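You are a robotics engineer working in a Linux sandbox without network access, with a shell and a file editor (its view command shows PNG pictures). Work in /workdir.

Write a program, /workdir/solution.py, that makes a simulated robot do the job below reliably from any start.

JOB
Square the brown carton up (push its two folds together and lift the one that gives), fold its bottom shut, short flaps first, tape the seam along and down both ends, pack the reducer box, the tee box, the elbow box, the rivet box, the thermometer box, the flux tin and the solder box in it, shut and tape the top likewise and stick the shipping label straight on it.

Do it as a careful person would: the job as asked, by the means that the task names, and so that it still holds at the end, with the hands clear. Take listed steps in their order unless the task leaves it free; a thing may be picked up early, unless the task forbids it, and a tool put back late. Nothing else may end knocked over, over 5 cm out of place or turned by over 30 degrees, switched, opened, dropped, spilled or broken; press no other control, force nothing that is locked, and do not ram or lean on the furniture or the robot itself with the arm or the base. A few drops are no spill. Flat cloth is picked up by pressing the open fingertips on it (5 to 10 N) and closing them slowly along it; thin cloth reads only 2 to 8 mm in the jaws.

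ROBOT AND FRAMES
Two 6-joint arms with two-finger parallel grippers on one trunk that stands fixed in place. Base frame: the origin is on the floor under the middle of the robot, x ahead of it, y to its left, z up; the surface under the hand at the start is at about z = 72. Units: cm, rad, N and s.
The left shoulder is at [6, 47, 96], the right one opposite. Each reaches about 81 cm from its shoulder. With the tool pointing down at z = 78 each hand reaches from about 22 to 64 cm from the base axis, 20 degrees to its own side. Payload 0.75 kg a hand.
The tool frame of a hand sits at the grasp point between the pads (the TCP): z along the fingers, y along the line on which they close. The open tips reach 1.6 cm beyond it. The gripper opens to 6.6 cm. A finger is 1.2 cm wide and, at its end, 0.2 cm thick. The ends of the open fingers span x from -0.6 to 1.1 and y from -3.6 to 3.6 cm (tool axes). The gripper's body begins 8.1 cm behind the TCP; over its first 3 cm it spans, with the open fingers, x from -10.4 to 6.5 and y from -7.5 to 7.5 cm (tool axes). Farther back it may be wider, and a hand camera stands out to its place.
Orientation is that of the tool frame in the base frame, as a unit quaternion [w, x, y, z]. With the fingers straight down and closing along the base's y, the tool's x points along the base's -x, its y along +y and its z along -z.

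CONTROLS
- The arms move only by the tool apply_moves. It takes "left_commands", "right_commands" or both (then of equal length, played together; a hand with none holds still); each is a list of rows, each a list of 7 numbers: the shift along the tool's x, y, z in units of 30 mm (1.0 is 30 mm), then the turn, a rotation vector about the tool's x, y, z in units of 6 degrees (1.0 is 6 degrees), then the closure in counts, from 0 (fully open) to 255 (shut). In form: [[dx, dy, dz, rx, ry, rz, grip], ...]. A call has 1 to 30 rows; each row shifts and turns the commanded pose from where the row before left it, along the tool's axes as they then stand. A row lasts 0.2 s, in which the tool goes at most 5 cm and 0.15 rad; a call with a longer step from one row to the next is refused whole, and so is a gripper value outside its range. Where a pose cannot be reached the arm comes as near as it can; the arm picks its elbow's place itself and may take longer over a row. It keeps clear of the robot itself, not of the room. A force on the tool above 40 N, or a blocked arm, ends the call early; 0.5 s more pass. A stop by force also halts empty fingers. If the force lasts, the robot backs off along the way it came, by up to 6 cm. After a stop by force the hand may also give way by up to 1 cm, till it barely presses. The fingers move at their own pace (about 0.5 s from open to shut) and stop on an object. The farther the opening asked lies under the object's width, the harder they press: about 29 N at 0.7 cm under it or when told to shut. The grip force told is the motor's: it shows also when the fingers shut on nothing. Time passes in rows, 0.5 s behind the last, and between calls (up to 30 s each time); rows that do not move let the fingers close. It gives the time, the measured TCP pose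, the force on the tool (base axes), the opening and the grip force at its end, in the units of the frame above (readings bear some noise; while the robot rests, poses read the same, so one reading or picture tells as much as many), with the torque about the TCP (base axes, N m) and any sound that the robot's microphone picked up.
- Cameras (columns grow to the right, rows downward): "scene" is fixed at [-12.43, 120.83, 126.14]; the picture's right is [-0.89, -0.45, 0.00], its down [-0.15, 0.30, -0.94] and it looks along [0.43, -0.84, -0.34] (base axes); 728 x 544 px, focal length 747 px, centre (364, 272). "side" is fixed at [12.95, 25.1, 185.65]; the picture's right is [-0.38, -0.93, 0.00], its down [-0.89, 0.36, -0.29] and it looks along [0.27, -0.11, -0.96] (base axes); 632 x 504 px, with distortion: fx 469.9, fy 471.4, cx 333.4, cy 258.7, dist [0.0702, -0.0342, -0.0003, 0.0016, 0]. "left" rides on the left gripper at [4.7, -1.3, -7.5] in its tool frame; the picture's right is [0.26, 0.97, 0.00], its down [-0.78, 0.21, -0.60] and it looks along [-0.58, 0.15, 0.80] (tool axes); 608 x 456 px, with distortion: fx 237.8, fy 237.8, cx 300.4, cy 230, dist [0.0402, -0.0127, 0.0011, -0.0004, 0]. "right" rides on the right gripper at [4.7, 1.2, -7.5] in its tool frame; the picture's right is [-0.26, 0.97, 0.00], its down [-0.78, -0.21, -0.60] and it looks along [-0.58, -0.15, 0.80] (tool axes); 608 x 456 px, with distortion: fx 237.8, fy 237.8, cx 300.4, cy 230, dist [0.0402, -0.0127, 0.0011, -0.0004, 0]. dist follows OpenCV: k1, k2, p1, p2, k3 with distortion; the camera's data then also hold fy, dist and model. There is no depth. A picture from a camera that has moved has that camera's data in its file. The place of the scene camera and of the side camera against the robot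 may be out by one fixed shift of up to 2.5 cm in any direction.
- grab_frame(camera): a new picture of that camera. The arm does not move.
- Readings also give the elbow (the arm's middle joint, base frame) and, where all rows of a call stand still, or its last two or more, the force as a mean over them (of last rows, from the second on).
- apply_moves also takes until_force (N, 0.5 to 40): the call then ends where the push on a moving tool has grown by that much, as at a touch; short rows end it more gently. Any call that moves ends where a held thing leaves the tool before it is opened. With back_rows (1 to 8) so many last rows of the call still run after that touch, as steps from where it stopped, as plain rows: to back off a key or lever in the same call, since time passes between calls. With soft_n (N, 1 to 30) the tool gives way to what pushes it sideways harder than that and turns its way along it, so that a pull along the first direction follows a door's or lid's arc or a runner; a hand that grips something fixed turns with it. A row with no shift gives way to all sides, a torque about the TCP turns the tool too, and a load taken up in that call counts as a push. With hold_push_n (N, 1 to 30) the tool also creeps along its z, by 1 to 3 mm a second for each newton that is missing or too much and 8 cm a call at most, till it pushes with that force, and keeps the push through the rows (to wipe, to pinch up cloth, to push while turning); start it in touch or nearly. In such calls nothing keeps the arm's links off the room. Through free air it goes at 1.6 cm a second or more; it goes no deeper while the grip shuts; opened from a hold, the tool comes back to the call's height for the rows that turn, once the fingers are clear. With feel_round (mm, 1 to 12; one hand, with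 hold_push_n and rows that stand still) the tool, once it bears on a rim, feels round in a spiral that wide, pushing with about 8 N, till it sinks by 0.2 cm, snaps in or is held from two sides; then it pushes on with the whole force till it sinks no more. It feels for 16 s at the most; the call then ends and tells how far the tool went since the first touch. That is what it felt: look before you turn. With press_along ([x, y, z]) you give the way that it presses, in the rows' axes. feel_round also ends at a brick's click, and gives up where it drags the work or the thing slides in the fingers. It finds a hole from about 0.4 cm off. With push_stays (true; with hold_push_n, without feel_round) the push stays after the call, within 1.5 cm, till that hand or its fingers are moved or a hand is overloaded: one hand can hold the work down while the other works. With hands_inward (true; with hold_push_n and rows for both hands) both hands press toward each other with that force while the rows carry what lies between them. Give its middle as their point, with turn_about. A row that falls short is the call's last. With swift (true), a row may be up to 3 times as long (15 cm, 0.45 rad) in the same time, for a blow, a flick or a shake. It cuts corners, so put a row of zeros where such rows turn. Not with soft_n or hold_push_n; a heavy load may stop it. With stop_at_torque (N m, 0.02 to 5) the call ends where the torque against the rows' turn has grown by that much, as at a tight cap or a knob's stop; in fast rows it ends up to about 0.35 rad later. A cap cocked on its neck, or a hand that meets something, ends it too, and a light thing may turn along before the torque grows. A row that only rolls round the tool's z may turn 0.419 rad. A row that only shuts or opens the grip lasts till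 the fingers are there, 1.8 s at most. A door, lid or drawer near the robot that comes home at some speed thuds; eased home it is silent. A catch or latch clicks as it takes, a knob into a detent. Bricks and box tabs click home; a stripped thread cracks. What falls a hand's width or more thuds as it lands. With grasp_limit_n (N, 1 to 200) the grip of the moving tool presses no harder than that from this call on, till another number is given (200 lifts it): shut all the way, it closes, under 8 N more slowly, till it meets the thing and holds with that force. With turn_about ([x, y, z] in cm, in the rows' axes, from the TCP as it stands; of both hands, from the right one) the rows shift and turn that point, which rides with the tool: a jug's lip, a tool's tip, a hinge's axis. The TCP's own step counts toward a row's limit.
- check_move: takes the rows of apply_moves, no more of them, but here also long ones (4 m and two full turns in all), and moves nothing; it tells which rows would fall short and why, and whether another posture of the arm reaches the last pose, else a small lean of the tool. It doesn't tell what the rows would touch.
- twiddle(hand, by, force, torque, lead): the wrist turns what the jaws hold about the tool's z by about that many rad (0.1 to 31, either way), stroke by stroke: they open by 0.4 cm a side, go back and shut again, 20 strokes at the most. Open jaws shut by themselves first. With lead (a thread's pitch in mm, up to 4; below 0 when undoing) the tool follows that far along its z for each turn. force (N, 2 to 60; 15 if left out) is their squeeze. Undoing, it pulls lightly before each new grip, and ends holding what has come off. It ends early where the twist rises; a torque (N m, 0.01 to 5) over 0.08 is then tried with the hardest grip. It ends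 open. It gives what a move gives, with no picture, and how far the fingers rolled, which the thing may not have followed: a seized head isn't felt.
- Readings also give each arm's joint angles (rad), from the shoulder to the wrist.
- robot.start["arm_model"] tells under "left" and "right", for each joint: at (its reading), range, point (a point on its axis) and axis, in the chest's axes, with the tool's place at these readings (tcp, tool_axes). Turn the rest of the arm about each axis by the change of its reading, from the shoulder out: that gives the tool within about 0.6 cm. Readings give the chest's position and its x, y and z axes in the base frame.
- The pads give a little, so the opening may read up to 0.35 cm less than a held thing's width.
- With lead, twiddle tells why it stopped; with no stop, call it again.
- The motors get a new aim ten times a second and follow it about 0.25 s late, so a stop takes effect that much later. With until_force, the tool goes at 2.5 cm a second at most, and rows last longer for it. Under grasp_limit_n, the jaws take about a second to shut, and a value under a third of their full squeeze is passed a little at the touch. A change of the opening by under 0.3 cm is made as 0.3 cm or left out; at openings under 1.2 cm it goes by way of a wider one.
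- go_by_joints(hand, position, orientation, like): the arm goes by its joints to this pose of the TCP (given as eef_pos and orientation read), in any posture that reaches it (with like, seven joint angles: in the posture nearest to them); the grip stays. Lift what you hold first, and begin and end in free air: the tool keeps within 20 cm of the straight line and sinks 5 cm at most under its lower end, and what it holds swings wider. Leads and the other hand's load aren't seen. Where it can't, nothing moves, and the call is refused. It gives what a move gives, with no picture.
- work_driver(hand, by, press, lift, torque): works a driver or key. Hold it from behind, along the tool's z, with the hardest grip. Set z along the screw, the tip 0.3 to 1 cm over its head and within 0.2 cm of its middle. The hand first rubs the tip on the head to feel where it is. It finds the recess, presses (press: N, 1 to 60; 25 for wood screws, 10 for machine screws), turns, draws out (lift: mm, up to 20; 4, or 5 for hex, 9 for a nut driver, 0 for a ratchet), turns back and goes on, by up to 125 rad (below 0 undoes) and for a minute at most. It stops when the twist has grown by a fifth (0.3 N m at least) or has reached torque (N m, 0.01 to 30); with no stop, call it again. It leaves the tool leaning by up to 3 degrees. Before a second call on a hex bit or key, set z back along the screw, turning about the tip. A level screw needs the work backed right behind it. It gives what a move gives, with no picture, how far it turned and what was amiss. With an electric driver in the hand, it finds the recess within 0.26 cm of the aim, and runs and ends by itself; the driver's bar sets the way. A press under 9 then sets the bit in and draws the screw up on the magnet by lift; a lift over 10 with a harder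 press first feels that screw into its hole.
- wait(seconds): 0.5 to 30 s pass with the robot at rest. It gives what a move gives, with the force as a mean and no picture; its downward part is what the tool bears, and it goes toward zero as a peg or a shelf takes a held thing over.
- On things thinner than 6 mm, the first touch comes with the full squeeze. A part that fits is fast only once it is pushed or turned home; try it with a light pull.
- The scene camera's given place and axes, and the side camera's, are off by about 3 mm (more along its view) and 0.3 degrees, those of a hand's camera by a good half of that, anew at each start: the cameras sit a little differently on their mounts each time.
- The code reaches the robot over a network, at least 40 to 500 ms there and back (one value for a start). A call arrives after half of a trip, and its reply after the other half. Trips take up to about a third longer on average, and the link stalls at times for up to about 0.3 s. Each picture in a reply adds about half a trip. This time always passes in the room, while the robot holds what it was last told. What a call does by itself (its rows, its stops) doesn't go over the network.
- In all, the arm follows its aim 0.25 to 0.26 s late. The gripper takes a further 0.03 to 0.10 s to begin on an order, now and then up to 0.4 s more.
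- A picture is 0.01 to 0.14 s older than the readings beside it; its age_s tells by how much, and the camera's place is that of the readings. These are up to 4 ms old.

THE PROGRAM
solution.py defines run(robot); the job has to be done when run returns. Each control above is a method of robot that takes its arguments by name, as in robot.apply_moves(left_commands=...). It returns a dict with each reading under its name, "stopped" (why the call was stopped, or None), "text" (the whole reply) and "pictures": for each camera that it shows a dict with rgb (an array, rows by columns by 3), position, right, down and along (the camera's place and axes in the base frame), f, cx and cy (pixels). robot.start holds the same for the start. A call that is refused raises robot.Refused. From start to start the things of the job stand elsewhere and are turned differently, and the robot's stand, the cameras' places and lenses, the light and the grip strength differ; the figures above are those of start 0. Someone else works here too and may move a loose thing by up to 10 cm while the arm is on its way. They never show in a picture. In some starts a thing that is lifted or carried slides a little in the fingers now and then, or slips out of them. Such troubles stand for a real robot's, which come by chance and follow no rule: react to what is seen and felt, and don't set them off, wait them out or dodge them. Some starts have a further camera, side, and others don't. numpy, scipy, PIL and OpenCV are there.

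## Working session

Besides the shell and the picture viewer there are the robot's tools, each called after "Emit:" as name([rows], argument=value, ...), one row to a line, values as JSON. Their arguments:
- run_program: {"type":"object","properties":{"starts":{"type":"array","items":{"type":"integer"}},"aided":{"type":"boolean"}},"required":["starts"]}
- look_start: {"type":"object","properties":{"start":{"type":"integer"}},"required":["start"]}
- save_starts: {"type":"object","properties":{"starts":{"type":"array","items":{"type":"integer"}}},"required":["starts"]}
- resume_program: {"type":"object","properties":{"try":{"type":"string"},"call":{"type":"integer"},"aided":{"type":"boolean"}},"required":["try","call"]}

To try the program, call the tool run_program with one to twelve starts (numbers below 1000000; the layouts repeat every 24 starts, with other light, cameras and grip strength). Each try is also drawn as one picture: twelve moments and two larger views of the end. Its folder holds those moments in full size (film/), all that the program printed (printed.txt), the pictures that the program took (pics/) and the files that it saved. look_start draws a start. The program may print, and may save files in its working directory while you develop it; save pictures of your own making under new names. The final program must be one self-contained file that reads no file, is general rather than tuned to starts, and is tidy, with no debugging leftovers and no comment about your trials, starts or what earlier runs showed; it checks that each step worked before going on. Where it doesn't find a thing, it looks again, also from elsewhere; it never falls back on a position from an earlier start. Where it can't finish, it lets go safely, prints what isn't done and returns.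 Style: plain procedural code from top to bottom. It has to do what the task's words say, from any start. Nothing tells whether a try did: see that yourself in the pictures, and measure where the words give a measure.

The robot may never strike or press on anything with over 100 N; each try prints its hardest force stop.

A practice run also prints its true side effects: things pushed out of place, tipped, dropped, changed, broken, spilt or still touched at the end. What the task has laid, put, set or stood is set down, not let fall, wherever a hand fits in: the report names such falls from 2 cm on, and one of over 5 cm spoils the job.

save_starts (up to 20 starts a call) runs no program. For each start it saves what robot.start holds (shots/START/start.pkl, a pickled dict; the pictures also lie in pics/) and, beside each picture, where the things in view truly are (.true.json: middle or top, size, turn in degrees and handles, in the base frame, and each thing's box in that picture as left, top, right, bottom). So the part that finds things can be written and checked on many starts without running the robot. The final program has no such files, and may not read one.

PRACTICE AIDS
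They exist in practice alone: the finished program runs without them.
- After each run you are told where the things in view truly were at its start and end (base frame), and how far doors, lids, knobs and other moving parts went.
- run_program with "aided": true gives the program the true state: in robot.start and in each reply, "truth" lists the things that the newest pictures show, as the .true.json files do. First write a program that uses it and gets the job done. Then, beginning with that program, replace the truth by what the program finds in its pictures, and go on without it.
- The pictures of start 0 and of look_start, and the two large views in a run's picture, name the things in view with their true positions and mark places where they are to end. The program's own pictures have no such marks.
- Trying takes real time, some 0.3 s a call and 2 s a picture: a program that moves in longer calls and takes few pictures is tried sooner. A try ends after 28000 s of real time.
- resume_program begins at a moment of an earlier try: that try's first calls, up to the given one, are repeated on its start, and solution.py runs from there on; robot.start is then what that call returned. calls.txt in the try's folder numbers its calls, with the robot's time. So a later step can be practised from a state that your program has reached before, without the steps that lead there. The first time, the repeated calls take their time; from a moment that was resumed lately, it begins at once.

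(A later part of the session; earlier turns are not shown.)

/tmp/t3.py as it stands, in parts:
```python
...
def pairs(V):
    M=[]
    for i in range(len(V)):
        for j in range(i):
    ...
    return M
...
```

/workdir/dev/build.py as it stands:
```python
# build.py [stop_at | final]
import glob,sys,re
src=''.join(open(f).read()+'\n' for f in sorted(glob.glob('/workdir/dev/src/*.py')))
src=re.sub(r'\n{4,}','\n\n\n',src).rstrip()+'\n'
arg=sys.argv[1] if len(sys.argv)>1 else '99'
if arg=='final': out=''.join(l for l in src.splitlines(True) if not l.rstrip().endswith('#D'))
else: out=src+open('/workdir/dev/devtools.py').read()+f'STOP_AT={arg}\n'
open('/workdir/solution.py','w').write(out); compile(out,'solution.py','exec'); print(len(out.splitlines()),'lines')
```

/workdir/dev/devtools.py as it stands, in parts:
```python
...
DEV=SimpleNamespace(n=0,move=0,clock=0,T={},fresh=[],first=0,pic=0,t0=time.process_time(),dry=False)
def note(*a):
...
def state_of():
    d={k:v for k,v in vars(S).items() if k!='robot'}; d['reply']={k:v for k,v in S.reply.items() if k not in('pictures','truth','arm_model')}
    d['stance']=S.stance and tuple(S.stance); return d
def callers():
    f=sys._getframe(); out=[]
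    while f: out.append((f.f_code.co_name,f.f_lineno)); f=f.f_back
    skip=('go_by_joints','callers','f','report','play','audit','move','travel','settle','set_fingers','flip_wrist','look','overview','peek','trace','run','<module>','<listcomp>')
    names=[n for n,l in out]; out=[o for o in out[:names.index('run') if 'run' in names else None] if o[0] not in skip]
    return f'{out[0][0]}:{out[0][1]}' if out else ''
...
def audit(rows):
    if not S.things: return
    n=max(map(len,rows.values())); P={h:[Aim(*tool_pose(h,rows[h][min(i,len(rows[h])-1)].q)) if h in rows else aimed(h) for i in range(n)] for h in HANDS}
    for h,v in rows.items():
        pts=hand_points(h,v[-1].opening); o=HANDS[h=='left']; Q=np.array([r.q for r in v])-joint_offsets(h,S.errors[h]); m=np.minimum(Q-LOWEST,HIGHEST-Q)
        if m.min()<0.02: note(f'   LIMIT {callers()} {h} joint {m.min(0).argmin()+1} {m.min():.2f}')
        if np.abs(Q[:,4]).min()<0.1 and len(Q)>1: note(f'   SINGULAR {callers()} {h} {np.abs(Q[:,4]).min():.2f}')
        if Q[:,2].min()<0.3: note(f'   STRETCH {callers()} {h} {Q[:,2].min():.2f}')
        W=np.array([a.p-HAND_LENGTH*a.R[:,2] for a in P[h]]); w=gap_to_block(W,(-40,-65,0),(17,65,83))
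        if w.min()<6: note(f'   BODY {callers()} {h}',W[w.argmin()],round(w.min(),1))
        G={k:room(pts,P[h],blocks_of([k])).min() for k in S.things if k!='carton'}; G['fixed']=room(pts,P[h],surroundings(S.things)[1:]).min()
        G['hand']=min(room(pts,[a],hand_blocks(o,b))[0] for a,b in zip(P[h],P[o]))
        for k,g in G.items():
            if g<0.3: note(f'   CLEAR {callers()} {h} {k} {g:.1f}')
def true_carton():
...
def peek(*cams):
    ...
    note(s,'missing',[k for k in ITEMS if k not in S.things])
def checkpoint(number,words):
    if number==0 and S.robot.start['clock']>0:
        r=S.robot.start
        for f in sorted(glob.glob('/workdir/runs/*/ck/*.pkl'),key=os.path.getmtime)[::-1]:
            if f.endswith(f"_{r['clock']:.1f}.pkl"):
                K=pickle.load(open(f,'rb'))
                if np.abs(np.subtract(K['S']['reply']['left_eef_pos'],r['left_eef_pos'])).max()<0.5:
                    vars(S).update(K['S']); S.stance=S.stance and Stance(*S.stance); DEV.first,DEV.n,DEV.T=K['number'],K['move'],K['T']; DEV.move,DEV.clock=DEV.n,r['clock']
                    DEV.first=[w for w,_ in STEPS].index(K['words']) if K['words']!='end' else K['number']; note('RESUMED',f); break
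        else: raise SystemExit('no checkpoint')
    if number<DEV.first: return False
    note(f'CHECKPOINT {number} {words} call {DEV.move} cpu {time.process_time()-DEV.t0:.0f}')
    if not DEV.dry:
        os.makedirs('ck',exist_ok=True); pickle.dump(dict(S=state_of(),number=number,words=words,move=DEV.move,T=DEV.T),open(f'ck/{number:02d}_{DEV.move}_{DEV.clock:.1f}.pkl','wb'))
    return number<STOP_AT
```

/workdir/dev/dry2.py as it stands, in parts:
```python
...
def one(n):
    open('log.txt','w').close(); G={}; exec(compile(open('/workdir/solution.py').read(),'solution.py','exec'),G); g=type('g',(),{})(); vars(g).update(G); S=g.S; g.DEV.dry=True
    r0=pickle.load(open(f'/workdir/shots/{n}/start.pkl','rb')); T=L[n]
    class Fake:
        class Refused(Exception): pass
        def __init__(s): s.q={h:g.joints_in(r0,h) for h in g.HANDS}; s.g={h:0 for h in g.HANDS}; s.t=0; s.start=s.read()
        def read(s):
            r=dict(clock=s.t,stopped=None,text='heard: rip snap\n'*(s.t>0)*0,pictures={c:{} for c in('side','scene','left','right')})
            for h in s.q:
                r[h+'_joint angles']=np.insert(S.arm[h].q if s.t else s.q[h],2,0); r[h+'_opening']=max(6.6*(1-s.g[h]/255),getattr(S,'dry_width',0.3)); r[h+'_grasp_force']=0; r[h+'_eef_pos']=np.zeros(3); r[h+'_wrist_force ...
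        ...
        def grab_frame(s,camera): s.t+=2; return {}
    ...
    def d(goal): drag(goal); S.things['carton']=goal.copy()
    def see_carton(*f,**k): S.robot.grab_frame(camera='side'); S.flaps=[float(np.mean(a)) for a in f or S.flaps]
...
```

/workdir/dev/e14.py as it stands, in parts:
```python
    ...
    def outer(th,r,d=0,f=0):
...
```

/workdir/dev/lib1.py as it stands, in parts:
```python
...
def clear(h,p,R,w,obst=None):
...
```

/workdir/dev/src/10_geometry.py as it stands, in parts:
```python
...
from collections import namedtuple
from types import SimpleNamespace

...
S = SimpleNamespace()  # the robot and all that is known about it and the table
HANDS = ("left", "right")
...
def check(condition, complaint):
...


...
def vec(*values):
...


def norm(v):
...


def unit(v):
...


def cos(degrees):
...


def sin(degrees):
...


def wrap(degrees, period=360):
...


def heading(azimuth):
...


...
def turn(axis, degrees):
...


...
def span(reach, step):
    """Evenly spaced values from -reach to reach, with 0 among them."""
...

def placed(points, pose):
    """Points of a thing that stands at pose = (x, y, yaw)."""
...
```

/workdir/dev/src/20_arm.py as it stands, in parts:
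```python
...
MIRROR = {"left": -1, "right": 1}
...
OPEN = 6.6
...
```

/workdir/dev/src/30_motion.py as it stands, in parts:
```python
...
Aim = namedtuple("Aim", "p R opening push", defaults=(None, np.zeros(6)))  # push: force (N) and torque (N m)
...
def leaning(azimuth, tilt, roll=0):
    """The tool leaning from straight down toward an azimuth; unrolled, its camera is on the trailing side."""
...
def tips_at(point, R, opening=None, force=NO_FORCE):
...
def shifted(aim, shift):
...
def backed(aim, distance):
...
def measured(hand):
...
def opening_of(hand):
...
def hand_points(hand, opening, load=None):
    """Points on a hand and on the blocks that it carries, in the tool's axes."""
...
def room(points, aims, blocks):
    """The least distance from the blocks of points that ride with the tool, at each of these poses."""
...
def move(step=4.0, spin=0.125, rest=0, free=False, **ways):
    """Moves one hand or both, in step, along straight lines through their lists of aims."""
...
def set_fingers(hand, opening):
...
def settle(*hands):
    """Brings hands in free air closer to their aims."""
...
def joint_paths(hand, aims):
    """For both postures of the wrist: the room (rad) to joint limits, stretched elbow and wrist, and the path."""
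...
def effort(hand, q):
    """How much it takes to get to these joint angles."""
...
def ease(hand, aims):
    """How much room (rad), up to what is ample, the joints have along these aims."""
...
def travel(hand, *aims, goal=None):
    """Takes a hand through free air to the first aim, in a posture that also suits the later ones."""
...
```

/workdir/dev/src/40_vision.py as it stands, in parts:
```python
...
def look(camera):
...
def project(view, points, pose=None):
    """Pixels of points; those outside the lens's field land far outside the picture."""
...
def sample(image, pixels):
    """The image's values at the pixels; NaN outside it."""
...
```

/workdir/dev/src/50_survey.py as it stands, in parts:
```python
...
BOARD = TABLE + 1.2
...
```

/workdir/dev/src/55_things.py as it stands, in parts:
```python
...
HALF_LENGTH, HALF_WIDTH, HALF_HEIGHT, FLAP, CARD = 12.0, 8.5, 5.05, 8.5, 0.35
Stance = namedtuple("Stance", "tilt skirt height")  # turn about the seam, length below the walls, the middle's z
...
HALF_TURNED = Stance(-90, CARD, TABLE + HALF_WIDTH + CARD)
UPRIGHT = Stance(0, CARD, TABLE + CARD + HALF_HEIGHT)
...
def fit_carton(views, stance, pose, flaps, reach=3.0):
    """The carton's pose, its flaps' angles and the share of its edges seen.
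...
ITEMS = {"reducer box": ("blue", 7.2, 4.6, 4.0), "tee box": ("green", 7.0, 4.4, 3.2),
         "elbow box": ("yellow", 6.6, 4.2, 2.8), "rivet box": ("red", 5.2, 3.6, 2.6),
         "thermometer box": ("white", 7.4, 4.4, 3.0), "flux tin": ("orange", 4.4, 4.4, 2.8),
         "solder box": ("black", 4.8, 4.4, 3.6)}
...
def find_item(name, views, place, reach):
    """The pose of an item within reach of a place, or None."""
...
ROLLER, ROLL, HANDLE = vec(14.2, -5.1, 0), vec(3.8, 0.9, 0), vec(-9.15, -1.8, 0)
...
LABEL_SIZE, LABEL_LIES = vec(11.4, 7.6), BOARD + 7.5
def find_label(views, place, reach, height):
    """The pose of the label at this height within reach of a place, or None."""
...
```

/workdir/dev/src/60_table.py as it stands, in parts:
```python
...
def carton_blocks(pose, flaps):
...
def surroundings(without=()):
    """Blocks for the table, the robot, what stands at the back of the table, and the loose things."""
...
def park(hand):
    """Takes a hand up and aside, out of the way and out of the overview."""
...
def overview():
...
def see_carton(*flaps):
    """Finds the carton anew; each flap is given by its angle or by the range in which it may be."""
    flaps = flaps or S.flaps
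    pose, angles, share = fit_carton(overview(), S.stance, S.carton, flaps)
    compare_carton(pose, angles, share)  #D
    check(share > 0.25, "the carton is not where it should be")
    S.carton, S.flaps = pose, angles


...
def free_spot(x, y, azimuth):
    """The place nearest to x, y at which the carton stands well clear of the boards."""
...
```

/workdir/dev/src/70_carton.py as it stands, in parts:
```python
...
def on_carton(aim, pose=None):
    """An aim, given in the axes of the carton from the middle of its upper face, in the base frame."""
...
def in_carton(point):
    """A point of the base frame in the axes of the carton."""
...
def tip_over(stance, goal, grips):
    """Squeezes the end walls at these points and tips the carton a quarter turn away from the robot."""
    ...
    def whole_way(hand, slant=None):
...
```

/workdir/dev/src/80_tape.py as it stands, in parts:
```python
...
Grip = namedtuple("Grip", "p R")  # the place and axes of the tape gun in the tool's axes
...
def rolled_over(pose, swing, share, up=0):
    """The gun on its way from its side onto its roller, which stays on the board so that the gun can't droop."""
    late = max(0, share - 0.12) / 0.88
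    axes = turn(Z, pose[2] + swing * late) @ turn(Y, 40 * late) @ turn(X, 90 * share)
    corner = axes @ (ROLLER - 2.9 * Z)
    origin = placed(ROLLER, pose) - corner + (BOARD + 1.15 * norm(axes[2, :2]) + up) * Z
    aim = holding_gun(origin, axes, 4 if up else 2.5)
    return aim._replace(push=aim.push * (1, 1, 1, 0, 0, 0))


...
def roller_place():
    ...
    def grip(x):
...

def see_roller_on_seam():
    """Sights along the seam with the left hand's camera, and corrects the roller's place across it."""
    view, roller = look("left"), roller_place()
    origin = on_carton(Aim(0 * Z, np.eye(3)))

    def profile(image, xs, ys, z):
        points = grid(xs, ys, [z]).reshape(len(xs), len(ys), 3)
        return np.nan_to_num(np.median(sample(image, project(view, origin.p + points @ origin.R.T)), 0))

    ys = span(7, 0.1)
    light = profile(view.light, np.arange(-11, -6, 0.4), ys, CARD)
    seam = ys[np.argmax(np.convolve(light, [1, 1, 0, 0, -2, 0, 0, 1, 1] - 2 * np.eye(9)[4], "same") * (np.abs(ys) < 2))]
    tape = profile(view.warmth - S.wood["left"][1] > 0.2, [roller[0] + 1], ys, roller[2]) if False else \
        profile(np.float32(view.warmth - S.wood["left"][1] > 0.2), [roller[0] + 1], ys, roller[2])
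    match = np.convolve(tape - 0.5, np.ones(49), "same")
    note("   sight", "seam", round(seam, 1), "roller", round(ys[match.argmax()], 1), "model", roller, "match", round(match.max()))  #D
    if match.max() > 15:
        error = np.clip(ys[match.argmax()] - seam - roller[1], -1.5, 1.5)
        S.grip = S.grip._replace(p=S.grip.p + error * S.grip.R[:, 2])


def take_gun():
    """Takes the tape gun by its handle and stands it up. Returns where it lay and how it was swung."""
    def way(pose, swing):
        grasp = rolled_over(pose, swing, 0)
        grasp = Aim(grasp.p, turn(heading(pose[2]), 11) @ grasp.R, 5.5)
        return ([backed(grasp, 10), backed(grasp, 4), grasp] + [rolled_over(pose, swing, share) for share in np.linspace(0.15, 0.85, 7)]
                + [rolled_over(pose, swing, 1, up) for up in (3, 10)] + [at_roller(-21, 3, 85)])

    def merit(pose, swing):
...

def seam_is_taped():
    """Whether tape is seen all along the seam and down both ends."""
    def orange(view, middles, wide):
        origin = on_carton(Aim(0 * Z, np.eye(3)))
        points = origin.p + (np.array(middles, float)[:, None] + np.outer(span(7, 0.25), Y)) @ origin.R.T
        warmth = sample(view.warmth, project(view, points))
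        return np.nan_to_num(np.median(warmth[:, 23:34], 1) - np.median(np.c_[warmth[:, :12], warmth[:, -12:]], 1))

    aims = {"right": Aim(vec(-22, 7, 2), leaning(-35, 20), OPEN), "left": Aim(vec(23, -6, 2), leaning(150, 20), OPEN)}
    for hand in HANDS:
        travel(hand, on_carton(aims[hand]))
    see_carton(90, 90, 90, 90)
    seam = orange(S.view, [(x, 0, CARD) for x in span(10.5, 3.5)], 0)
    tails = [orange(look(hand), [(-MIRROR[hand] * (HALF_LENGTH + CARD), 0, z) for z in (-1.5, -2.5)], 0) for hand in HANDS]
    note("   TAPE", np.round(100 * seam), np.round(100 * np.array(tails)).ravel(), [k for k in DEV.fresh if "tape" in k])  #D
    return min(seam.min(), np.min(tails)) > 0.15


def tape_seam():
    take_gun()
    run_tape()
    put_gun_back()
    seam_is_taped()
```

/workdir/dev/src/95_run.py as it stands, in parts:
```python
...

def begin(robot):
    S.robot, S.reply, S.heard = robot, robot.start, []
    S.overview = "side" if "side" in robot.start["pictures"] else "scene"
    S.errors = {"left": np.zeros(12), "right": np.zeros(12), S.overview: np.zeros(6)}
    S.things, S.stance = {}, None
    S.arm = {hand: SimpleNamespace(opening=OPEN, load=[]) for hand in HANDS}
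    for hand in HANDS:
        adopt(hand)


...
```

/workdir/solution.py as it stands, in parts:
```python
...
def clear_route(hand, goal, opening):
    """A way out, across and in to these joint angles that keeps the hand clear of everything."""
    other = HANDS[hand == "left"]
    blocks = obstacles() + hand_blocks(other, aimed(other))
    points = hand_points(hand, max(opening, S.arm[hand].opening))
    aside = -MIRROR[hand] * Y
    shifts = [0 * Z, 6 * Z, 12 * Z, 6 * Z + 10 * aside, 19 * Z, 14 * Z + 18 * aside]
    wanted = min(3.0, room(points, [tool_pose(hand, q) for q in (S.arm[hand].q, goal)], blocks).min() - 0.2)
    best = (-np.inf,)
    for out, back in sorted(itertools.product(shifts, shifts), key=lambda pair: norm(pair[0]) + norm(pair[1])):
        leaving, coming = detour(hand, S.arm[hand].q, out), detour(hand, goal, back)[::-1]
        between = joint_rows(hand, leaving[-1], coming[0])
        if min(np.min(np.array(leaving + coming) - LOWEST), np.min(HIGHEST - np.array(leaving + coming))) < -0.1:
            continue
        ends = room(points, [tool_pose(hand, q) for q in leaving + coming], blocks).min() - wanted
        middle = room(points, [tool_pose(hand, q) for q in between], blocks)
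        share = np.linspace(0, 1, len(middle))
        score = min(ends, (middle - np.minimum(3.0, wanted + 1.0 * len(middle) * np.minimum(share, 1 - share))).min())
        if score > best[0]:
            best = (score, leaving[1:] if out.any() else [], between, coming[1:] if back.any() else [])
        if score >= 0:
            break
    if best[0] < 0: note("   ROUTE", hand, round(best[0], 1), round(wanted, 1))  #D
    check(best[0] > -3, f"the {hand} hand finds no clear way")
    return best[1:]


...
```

```bash
cd /workdir/dev/src; python3 - <<'E'
s=open('80_tape.py').read()
a=s.index('def see_roller_on_seam'); b=s.index('def take_gun')
s=s[:a]+'''def across_seam(view, image, places, reach):
    """The image along lines across the seam, in steps of 1 mm; each place is an x and a z in the carton's axes."""
    top = on_carton(Aim(0 * Z, np.eye(3)))
    points = np.array([vec(x, 0, z) + np.outer(span(reach, 0.1), Y) for x, z in places])
    return np.nan_to_num(sample(image, project(view, top.p + points @ top.R.T)))


def see_roller_on_seam():
    """Sights along the seam with the left hand's camera, and corrects the roller's place across it."""
    view, roller = look("left"), roller_place()
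    light = np.median(across_seam(view, view.light, [(x, CARD) for x in np.arange(-11, -6, 0.4)], 2.4), 0)
    seam = span(2, 0.1)[np.argmax(np.minimum(light[:-8], light[8:]) - light[4:-4])]
    _, warmth, green = S.wood["left"]
    orange = np.float32((view.warmth > warmth + 0.2) & (view.green < green + 0.18))
    strip = across_seam(view, orange, [(roller[0] + 1, roller[2] + dz) for dz in (0, 0.3, 0.6)], 6).mean(0)
    match = np.convolve(strip - 0.5, np.ones(49), "valid")
    middle = span(3.6, 0.1)[match > match.max() - 1].mean()
    note("   sight seam", round(seam, 1), "roller", round(middle, 1), "model", roller, "match", round(match.max()), round(strip.sum()))  #D
    if match.max() > 15:
        S.grip = S.grip._replace(p=S.grip.p + np.clip(middle - seam - roller[1], -1.5, 1.5) * S.grip.R[:, 2])


'''+s[b:]
a=s.index('def seam_is_taped'); b=s.index('def tape_seam')
s=s[:a]+'''def seam_is_taped():
    """Whether tape is seen all along the seam and down both ends."""
    def orange(view, places):
        warmth = across_seam(view, view.warmth, places, 6.5)
        return np.median(warmth[:, 52:79], 1) - np.median(np.c_[warmth[:, :22], warmth[:, -22:]], 1)

    travel("right", on_carton(Aim(vec(-22, 7, 2), leaning(-35, 20), OPEN)))
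    travel("left", on_carton(Aim(vec(22, -7, 4), leaning(145, 20), OPEN)))
    see_carton(90, 90, 90, 90)
    seam = orange(S.view, [(x, CARD) for x in span(10.5, 3.5)])
    tails = [orange(look(hand), [(-MIRROR[hand] * (HALF_LENGTH + CARD), z) for z in (-1.5, -2.5)]) for hand in HANDS]
    note("   TAPE", np.round(100 * seam), np.round(100 * np.array(tails)).ravel(), [k for k in DEV.fresh if "tape" in k])  #D
    return min(seam.min(), np.min(tails)) > 0.15


'''+s[b:]
open('80_tape.py','w').write(s)
s=open('60_table.py').read()
s=s.replace('''    pose, angles, share = fit_carton(overview(), S.stance, S.carton, flaps)
''','''    S.view = look(S.overview)
    pose, angles, share = fit_carton([S.view], S.stance, S.carton, flaps)
''')
open('60_table.py','w').write(s)
E
cat > 85_pack.py <<'E'

# ---------------------------------------------------------------- packing

# Each item's place along the carton, its row, and the side from which it is slid up to a wall or neighbour.
SLOTS = {"reducer box": (-8.2, -1, 1), "tee box": (8.3, -1, -1), "elbow box": (0.1, -1, 0), "rivet box": (-9.2, 1, 1),
         "thermometer box": (8.1, 1, -1), "flux tin": (-4.2, 1, 1), "solder box": (1.2, 1, 0)}
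FLOOR = 2 * CARD - 2 * HALF_HEIGHT - CARD


def turn_over():
    """Tips the carton over twice, so that it stands on its taped bottom."""
    S.flaps = [90] * 4
    tip_over(HALF_TURNED, free_spot(43, 2, 90), {"left": (0, 0), "right": (0, 0)})
    S.flaps = [0] * 4
    tip_over(UPRIGHT, free_spot(37, 3, 90), {"left": (2.5, 0), "right": (2.5, 0)})


def spread_long_flaps():
    """Bends the long flaps outward to make room for the hand."""
    def push(hand, angle, away=0, up=0):
        out = MIRROR[hand] * Y
        normal = out * cos(angle) - Z * sin(angle)
        point = HALF_WIDTH * out + 6.5 * (Z * cos(angle) + out * sin(angle)) + up * Z
        point -= (away + 0.6 + 0.7 * max(0, 1 - angle / 20)) * normal
        R = turn(Y, -22 * MIRROR[hand]) @ leaning(90 * MIRROR[hand], 0)
        return on_carton(tips_at(point, R, 0, 5 * normal * min(1, angle / 8) * (away == 0)))

    for hand in HANDS:
        travel(hand, push(hand, 0, 1.2, 5), push(hand, 0), push(hand, 32))
    see_carton()
    move(step=2, **{hand: push(hand, 0, 1.2) for hand in HANDS})
    move(step=1, **{hand: [push(hand, angle) for angle in (0, 8, 20, 32)] for hand in HANDS})
    move(step=1.5, **{hand: [push(hand, 10, 1), push(hand, 10, 1, 7)] for hand in HANDS})
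    S.flaps = [0, 0, -10, -10]
    park("right")


def packing_way(name, pose, facing, quarter, sideways):
    """Aims for grasping an item, lifting it, and lowering it into its slot with the hand leaning over the middle."""
    _, _, width, height = ITEMS[name]
    x, row, approach = SLOTS[name]
    pitch = np.interp(facing * x, (-8, -4, 0, 4, 8), (-24, -5, 12, 22, 32))
    azimuth = pose[2] + 90 * quarter
    R = leaning(azimuth, np.clip(pitch, -22, 27))
    middle = vec(pose[0], pose[1], BOARD + height / 2)
    grasp = tips_at(middle + (height / 2 - 1.1) * Z + 0.9 * R[:, 2], R, min(OPEN, width + 2))
    held = (middle - grasp.p) @ R
    grasp = tips_at(backed(grasp, -1.6).p, turn(heading(azimuth), sideways) @ R, grasp.opening)
    lowering = []
    for up, share, short in ((21, 0.4, 3), (14, 0.8, 2), (10, 1, 1.5), (4, 1, 1.2), (1, 1, 1), (0.4, 1, 0), (0, 1, 0)):
        R = turn(X, 20 * row * share) @ leaning(90 - 90 * facing, pitch * (1 if pitch > 0 else (1 + share) / 2))
        place = vec(x + short * approach, 3.8 * row * share, FLOOR + up + height / 2 * cos(20) + width / 2 * sin(20))
        lowering.append(on_carton(Aim(place - R @ held, R)))
    return grasp, lowering, held


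def plan_packing(name, pose):
    """The way to take an item that suits the arm's joints and keeps the hand clear."""
    blocks = surroundings([name, "order board"])[1:] + carton_blocks(S.carton, S.flaps)

    def merit(choice):
        grasp, lowering, _ = packing_way(name, pose, *choice)
        margin, path = max(joint_paths("left", [grasp, shifted(grasp, 21 * Z)] + lowering[:3:2] + lowering[-1:]), key=lambda way: way[0])
        free = room(hand_points("left", grasp.opening), [grasp, backed(grasp, 4), shifted(grasp, 12 * Z), lowering[-1]], blocks)
        return (2 * min(margin, 0.3) + 0.3 * min(path[:, 2].min(), 1.2) - 0.05 * effort("left", path[0])
                + 0.5 * min(free[:3].min(), 1.2) + 0.2 * min(free[3], 1) - 0.02 * abs(choice[2]))

    length, width = ITEMS[name][1:3]
    quarters = (0, 2) if length - width > 1 else (0, 1, 2, 3)
    choice = max(itertools.product((1, -1), quarters, (0, 12, -12)), key=merit)
    note("   plan", name, choice, round(merit(choice), 2))  #D
    return choice


def see_item(name, views, place, reach):
    pose = find_item(name, views, place, reach)
    check(pose is not None, f"the {name} is not to be seen")
    compare_item(name, pose)  #D
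    S.things[name] = pose
    return pose


def pack(name):
    pose = S.things[name] if name in S.things else see_item(name, overview(), S.things["order board"], 25)
    for _ in range(3):
        choice = plan_packing(name, pose)
        grasp, lowering, _ = packing_way(name, pose, *choice)
        travel("left", shifted(grasp, 9 * Z), grasp, shifted(grasp, 21 * Z), *lowering)
        seen = see_item(name, [look("left")], pose, 12)
        seen[2] = pose[2] + (name != "flux tin") * wrap(seen[2] - pose[2], 90 if name == "solder box" else 180)
        astray, pose = norm((seen - pose) * vec(1, 1, 0.1)), seen
        if astray < 2:
            break
    see_carton()
    grasp, lowering, held = packing_way(name, pose, *choice)
    move(free=True, left=shifted(grasp, 3.5 * Z))
    move(step=1.5, left=grasp)
    set_fingers("left", 0)
    length, width, height = ITEMS[name][1:]
    check(width - 0.6 < opening_of("left") < width + 0.7, f"the fingers have missed the {name}")
    del S.things[name]
    move(free=True, left=[shifted(grasp, 21 * Z)._replace(opening=0), lowering[0]])
    move(step=1.8, left=lowering[1:-3])
    move(step=0.8, left=lowering[-3:])
    set_fingers("left", opening_of("left") + 1.5)
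    move(step=2.5, left=lowering[-4::-1])
    compare_packed(name)  #D
E
cat > 90_label.py <<'E'

# ---------------------------------------------------------------- the label

LABEL_PINCH, LABEL_PLACE = vec(-4.2, 1, 0), vec(0, 4, CARD)


def pinching_label(azimuth):
    """The axes of a hand that pinches a corner of a label whose length runs toward the azimuth."""
    return turn(Z, azimuth) @ turn(Y, 15) @ leaning(-30, 90, 90)


def stick_label():
    """Draws the label from its feeder, lays it on the near flap beside the seam and presses it on."""
    def at_label(pose, back, up, opening=None):
        return tips_at(placed(LABEL_PINCH + vec(-back, 0, LABEL_LIES + 0.2 + up), pose), pinching_label(pose[2]), opening)

    def lay(forward, up, opening=None):
        return on_carton(tips_at(LABEL_PLACE + LABEL_PINCH + vec(forward, 0, up), pinching_label(0), opening))

    def dab(x, up, force=0):
        return on_carton(tips_at(LABEL_PLACE + vec(x, 0, up), leaning(180, 20), 4, -force * Z))

    pose = S.things["label feeder"]
    for _ in range(3):
        travel("right", at_label(pose, 5, 9, 2.5), at_label(pose, 0, 0), at_label(pose, 10, 14), lay(1.3, 10), lay(0, 1.3))
        seen = find_label(overview(), pose, 14, LABEL_LIES)
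        check(seen is not None, "the label is not to be seen")
        astray, pose = norm(seen[:2] - pose[:2]), seen
        S.things["label feeder"] = pose
        if astray < 1.5:
            break
    move(step=2, free=True, right=at_label(pose, 5, 0))
    settle("right")
    move(step=1, right=at_label(pose, 0, 0))
    set_fingers("right", 0)
    move(step=1.5, right=[at_label(pose, 3, 2), at_label(pose, 10, 6)])
    move(step=3, free=True, right=[at_label(pose, 10, 14), lay(1.3, 10)])
    see_carton()
    peek("right")  #D
    move(step=2, free=True, right=lay(1.3, 6.5))
    settle("right")
    peek("right", "side", "scene"); true_label()  #D
    move(step=0.6, right=[lay(1.3, 5), lay(0.6, 3), lay(0.1, 1.4)])
    travel("left", dab(1, 7), dab(2, 0), dab(-5, 0))
    move(free=True, left=dab(1, 2))
    move(step=0.7, left=[dab(1, 0), dab(1, 0, 10)])
    move(rest=2, right=lay(0, 1.2, 1))
    move(step=0.8, right=[backed(lay(0, 1.2), 3), shifted(backed(lay(0, 1.2), 6), 3 * Z)])
    park("right")
    places = (1, -2, -4.8, 4.8)
    for last, x in zip(places, places[1:]):
        move(step=1.2, left=[dab(last, 0), dab(last, 2), dab(x, 2), dab(x, 0), dab(x, 0, 10)])
    move(left=[dab(x, 0), dab(x, 8)])
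    park("left")
    peek("side", "scene"); true_label()  #D
E
python3 - <<'E'
s=open('/workdir/dev/src/95_run.py').read()
a=s.index('STEPS ='); b=s.index('def begin')
s=s[:a]+'''def closing(end):
    return [(f"fold the short {end} flaps", fold_short_flaps), (f"fold the far {end} flap", fold_far_flap),
            (f"turn the carton for the {end} seam", turn_for_taping), (f"fold the near {end} flap", fold_near_flap),
            (f"take the gun for the {end} seam", take_gun), (f"tape the {end} seam", run_tape),
            (f"put the gun back after the {end} seam", put_gun_back), (f"check the {end} seam", seam_is_taped)]


STEPS = ([("look over the table", survey), ("square the carton up", square_up), ("lock it square", lock_square),
          ("stand it on its top", stand_up)] + closing("bottom")
         + [("turn the carton over", turn_over), ("spread the flaps", spread_long_flaps)]
         + [(f"pack the {name}", partial(pack, name)) for name in ITEMS] + closing("top") + [("stick the label on", stick_label)])


'''+s[b:]
open('/workdir/dev/src/95_run.py','w').write(s)
s=open('/workdir/dev/src/10_geometry.py').read()
s=s.replace("from types","from functools import partial\nfrom types")
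open('/workdir/dev/src/10_geometry.py','w').write(s)
s=open('/workdir/dev/devtools.py').read()
s=s.replace("def checkpoint(",'''def compare_grip(x):
    s=f'   [{DEV.n}] GRIP'
    if 'red tape gun' in DEV.fresh:
        t=DEV.T['red tape gun']; m=measured('right'); c=(vec(*t['centre'])-m.p)@m.R; d=(vec(*t['centre'])-t['handles'][0])@m.R
        s+=f" true centre {c} pivot {-np.degrees(np.arctan2(d[2],d[0])):.0f}"
    note(s,'seen centre',S.grip.p,'x',x); true_roller(True)
def true_roller(have=False):
    if DEV.dry or not have or 'red tape gun' not in DEV.fresh: return
    t=DEV.T['red tape gun']; c=vec(*t['centre']); d=unit(c-t['handles'][0]); R=measured('right').R
    n=unit(np.cross(d,-R[:,1])); a=np.arctan2(1.8,9.3); w=np.cross(n,d); u=d*np.cos(a)-w*np.sin(a); v=np.cross(n,u); r=c+14.2*u-5.1*v
    T=true_carton()
    if T and T[0] is not None: note('   TRUE roller',(r-T[0]-5.05*Z)@turn(Z,T[1]),'model',roller_place())
def compare_gun(p):
    if 'red tape gun' in DEV.fresh: t=DEV.T['red tape gun']; note('   gun err',p-vec(*t['centre'][:2],t['yaw']))
def compare_item(k,p):
    if k in DEV.fresh: t=DEV.T[k]; note('   item err',k,vec(*(p[:2]-t['centre'][:2]),wrap(p[2]-t['yaw'],180)))
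def compare_packed(k):
    if DEV.T and not DEV.dry:
        peek('left'); note('   PACKED',[(n.split()[0],in_carton(vec(*DEV.T[n]['centre'])),round(wrap(DEV.T[n]['yaw']-S.carton[2],180)),round(DEV.T[n].get('tilt',0))) for n in ITEMS if n in DEV.fresh and n not in S.things][-3:])
def true_label():
    if 'shipping label' in DEV.fresh:
        t=DEV.T['shipping label']; note('   LABEL',in_carton(vec(*t['centre'])),'yaw',round(wrap(t['yaw']+90-true_carton()[1],180),1),'tilt',t.get('tilt'))
def checkpoint(''')
s=s.replace("if k not in('pictures','truth','arm_model')}","if k not in('pictures','truth','arm_model')}; d.pop('view',0); d['grip']=tuple(d['grip']) if 'grip' in d else (0,0)")
s=s.replace("S.stance=S.stance and Stance(*S.stance);","S.stance=S.stance and Stance(*S.stance); S.grip=Grip(*getattr(S,'grip',(0,0)));")
s=s.replace("'peek','trace',","'peek','roll','see_carton','compare_carton',")
open('/workdir/dev/devtools.py','w').write(s)
E
cd ..; cat > drystubs.py <<'E'
def _see_item(name,views,place,reach): return S.things[name].copy()
def _check(c,m):
    if not c and 'way' in m: g.note('   TROUBLE',m)
G.update(look=lambda c:S.robot.grab_frame(camera=c),find_gun=lambda v,p,r:p.copy(),find_label=lambda v,p,r,h:p.copy(),see_item=_see_item,see_grip=lambda:None,see_roller_on_seam=lambda:None,across_seam=lambda v,i,p,r:np.zeros((len(p),131)),check=_check)
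class _V: warmth=None
S.view=_V; G['look']=lambda c:(S.robot.grab_frame(camera=c),_V)[1]
_ob=G['opening_of']; G['opening_of']=lambda h:max(_ob(h),4.0) if g.callers().startswith('pack') else _ob(h)
E
python3 build.py; OMP_NUM_THREADS=1 python3 dry2.py 8 2>&1 | tail -60
```

```text
2062 lines
== 8 time 849 cpu 12
  HOP lock_square:1301 left
  HOP tip_over:1351 right
  HOP fold_short_flaps:1428 right
  HOP fold_short_flaps:1434 left
  HOP take_gun:1606 right
  CLEAR take_gun:1617 right tape gun -1.0
  CLEAR take_gun:1621 right label feeder -1.1
  CLEAR take_gun:1621 right tape board -0.5
  CLEAR put_gun_back:1629 right label feeder -0.8
  CLEAR put_gun_back:1630 right label feeder -1.0
  CLEAR put_gun_back:1630 right tape board -0.5
  CLEAR put_gun_back:1631 right tape board -0.0
  HOP tip_over:1351 left
  CLEAR tip_over:1354 left fixed -1.4
  CLEAR tip_over:1355 left fixed -1.4
  CLEAR tip_over:1357 left fixed -0.2
  HOP spread_long_flaps:1774 left
  HOP spread_long_flaps:1774 right
  CLEAR pack:1843 left reducer box -2.2
  CLEAR pack:1843 left tee box -2.2
  CLEAR pack:1843 left elbow box -1.9
  CLEAR pack:1843 left rivet box -1.6
  CLEAR pack:1843 left thermometer box -2.0
  CLEAR pack:1843 left flux tin -1.8
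  CLEAR pack:1843 left solder box -1.9
  HOP take_gun:1606 right
  CLEAR take_gun:1617 right tape gun -1.0
  CLEAR take_gun:1621 right label feeder -1.1
  CLEAR take_gun:1621 right tape board -0.5
  CLEAR put_gun_back:1629 right label feeder -0.8
  CLEAR put_gun_back:1630 right label feeder -1.0
  CLEAR put_gun_back:1630 right tape board -0.5
  CLEAR put_gun_back:1631 right tape board -0.0
  CLEAR stick_label:1888 right label feeder -0.1
  HOP park:1057 right
```

```bash
cd /workdir/dev; python3 - <<'E'
def edit(f,*pairs):
    s=open(f).read()
    for a,b in zip(pairs[::2],pairs[1::2]):
        assert a in s,a
        s=s.replace(a,b,1)
    open(f,'w').write(s)
open('ed.py','w').write('''def edit(f,*pairs):
    f=f if '/' in f else '/workdir/dev/src/'+[n for n in __import__('os').listdir('/workdir/dev/src') if n.startswith(f)][0]
    s=open(f).read()
    for a,b in zip(pairs[::2],pairs[1::2]):
        if isinstance(a,tuple):
            i=s.index(a[0]); j=s.index(a[1],i+1) if a[1] else len(s); s=s[:i]+b+s[j:]
        else:
            assert s.count(a)==1,(s.count(a),a)
            s=s.replace(a,b,1)
    open(f,'w').write(s)
''')
exec(open('ed.py').read())
edit('80','origin = placed(ROLLER, pose) - corner','origin = placed(ROLLER + 3 * min(1, late / 0.35) * Y, pose) - corner')
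edit('70','''    for hand in HANDS:
        slants[hand] = max(itertools.product((50, 43, 57, 36), (45, 35, 55, 25)),
                           key=lambda slant: ease(hand, whole_way(hand, slant)) - 0.003 * norm(vec(*slant) - (50, 45)))
        note("   slant", hand, slants[hand], round(ease(hand, whole_way(hand)), 2))  #D''','''    def merit(hand, slant):
        aims = whole_way(hand, slant)
        free = room(hand_points(hand, 3), aims + [shifted(aims[0], -7 * Z)], surroundings()).min()
        return min(ease(hand, aims), 0.3) + 0.1 * min(free, 2) - 0.003 * norm(vec(*slant) - (50, 45))

    for hand in HANDS:
        slants[hand] = max(itertools.product((50, 43, 57, 36), (45, 35, 55, 25)), key=partial(merit, hand))
        note("   slant", hand, slants[hand], round(merit(hand, slants[hand]), 2))  #D''')
edit('/workdir/dev/devtools.py',"if g<0.3: note(","if g<0.3 and not(k=='tape board' and 'gun' in callers()) and not(k=='tape gun' and callers().startswith('take_gun')) and not(k in ITEMS and g<-1.2 and callers().startswith('pack')): note(")
E
python3 build.py; export OMP_NUM_THREADS=1 K="CLEAR LIMIT MARGIN ROUTE SINGULAR STRETCH TROUBLE BODY"; (python3 dry2.py 8 2 4 10 15 16 > /tmp/d1 2>&1 & python3 dry2.py 19 23 22 0 1 3 > /tmp/d2 2>&1; wait); cat /tmp/d1 /tmp/d2 | awk '/^==/{delete s} !s[$0]++' | cut -c1-130
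```

```text
2066 lines
== 8 time 850 cpu 11
  CLEAR stick_label:1892 right label feeder -0.1
== 2 time 860 cpu 11
  CLEAR square_up:1234 left reducer box 0.2
  CLEAR square_up:1235 left reducer box 0.2
  CLEAR lift:1225 left reducer box 0.2
  CLEAR lift:1225 left reducer box 0.0
  STRETCH fold_near_flap:1500 right 0.23
  MARGIN right 0.11 [0.5 0.6 1.5 -2.9 -1 0.4] [0.1 0.3 1.3 -2.9 -1.5 -1.8] [1.6 0.9 1.7 0.9 -0.4 1.1]
  CLEAR take_gun:1625 right fixed -4.1
  CLEAR put_gun_back:1633 right fixed -1.3
  CLEAR put_gun_back:1634 right fixed -4.1
  CLEAR put_gun_back:1635 right fixed -3.0
  MARGIN right 0.11 [0.5 0.6 1.5 -2.9 -1 0.4] [0.1 0.4 1.3 -2.9 -1.5 -1.6] [1.6 0.9 1.8 0.8 -0.6 0.8]
  CLEAR start_tape:1674 right fixed -0.5
  CLEAR start_tape:1676 right fixed -0.1
  CLEAR put_gun_back:1635 right fixed -3.2
  CLEAR stick_label:1892 right label feeder -0.1
== 4 time 866 cpu 11
  STRETCH fold_near_flap:1500 right 0.23
  MARGIN right 0.1 [0.5 0.7 1.3 -3 -1.1 0.4] [0.1 0.3 1.1 -3 -1.5 -1.8] [1.6 1 1.7 0.9 -0.4 1.1]
  CLEAR take_gun:1625 right fixed -2.9
  CLEAR put_gun_back:1633 right fixed -1.3
  CLEAR put_gun_back:1634 right fixed -2.9
  CLEAR put_gun_back:1635 right fixed -2.8
  MARGIN right 0.04 [0.5 1.1 0.2 -2.8 -1.8 1.7] [0.5 1.1 0.2 -2.8 -1.8 1.7] [0.5 1.1 0.2 -2.8 -1.8 1.7]
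  STRETCH seam_is_taped:1735 right 0.23
  STRETCH tip_over:1355 right 0.26
  MARGIN right 0.1 [0.5 0.7 1.3 -3 -1.1 0.4] [0.1 0.4 1.1 -3 -1.5 -1.6] [1.6 1 1.8 0.8 -0.6 0.8]
  CLEAR take_gun:1625 right fixed -4.3
  CLEAR start_tape:1674 right fixed -0.5
  CLEAR start_tape:1676 right fixed -0.1
  CLEAR put_gun_back:1634 right fixed -4.3
  CLEAR put_gun_back:1635 right fixed -3.4
  CLEAR stick_label:1892 right label feeder -0.1
== 10 time 859 cpu 11
  STRETCH fold_near_flap:1500 right 0.23
  MARGIN right 0.11 [0.6 0.4 1.7 -2.9 -0.9 0.5] [0.1 0.3 1.3 -2.9 -1.5 -1.8] [1.6 0.7 1.8 0.9 -0.4 1.1]
  CLEAR take_gun:1625 right fixed -3.8
  CLEAR put_gun_back:1633 right fixed -1.3
  CLEAR put_gun_back:1634 right fixed -3.8
  CLEAR put_gun_back:1635 right fixed -3.0
  MARGIN right 0.11 [0.5 1 0.3 -2.8 -1.7 1.7] [0.5 1 0.3 -2.8 -1.7 1.7] [0.5 1 0.3 -2.8 -1.7 1.7]
  SINGULAR tip_over:1361 right 0.10
  MARGIN right 0.11 [0.6 0.4 1.7 -2.9 -0.9 0.5] [0.1 0.4 1.4 -2.9 -1.5 -1.6] [1.6 0.8 1.8 0.8 -0.6 0.8]
  CLEAR start_tape:1674 right fixed -0.5
  CLEAR start_tape:1676 right fixed -0.1
  CLEAR stick_label:1892 right label feeder -0.1
== 15 time 849 cpu 11
  CLEAR pack:1851 left fixed -1.1
  CLEAR take_gun:1625 right fixed -0.1
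  CLEAR put_gun_back:1634 right fixed -0.2
  CLEAR stick_label:1892 right label feeder -0.1
== 16 time 848 cpu 11
  CLEAR square_up:1234 left flux tin 0.2
  CLEAR square_up:1234 left order board 0.1
  CLEAR take_gun:1625 right fixed -0.6
  CLEAR put_gun_back:1634 right fixed -0.7
  CLEAR tip_over:1364 right tape gun -0.2
  CLEAR take_gun:1625 right fixed -0.9
  CLEAR put_gun_back:1634 right fixed -0.9
  CLEAR stick_label:1892 right label feeder -0.1
Traceback (most recent call last):
  File "/workdir/dev/dry2.py", line 40, in <module>
    for n in map(int,sys.argv[1:]): one(n)
                                    ~~~^^^
  File "/workdir/dev/dry2.py", line 36, in one
    f=Fake(); t0=time.time(); G['run'](f); out=[]
                              ~~~~~~~~^^^
  File "solution.py", line 1946, in run
    step()
    ~~~~^^
  File "solution.py", line 1837, in pack
    travel("left", shifted(grasp, 9 * Z), grasp, shifted(grasp, 21 * Z), *lowering)
    ~~~~~~^^^^^^^^^^^^^^^^^^^^^^^^^^^^^^^^^^^^^^^^^^^^^^^^^^^^^^^^^^^^^^^^^^^^^^^^^
  File "solution.py", line 475, in travel
    leaving, between, coming = clear_route(hand, goal, opening)
    ^^^^^^^^^^^^^^^^^^^^^^^^
ValueError: not enough values to unpack (expected 3, got 0)
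```

```bash
cd /workdir/dev; python3 - <<'E'
exec(open('ed.py').read())
edit('30','''check(best[0] > -3, f"the {hand} hand finds no clear way")
    return best[1:]''','''check(best[0] > -3, f"the {hand} hand finds no clear way")
    return best[1:]''','    best = (-np.inf,)\n    for out, back','    best = (-np.inf, [], [goal], [])\n    for out, back')
E
python3 build.py; cp ../solution.py /tmp/sol_dry.py; sed -i "s#open('/workdir/solution.py').read(),'solution.py'#open(os.environ.get('SOL','/workdir/solution.py')).read(),'solution.py'#" dry2.py
export OMP_NUM_THREADS=1 SOL=/tmp/sol_dry.py K="CLEAR LIMIT MARGIN ROUTE SINGULAR STRETCH TROUBLE BODY plan"; nohup python3 dry2.py 19 23 22 0 1 3 5 6 7 9 11 12 13 14 17 18 20 21 > /tmp/d2 2>&1 &
```

```text
2066 lines
```

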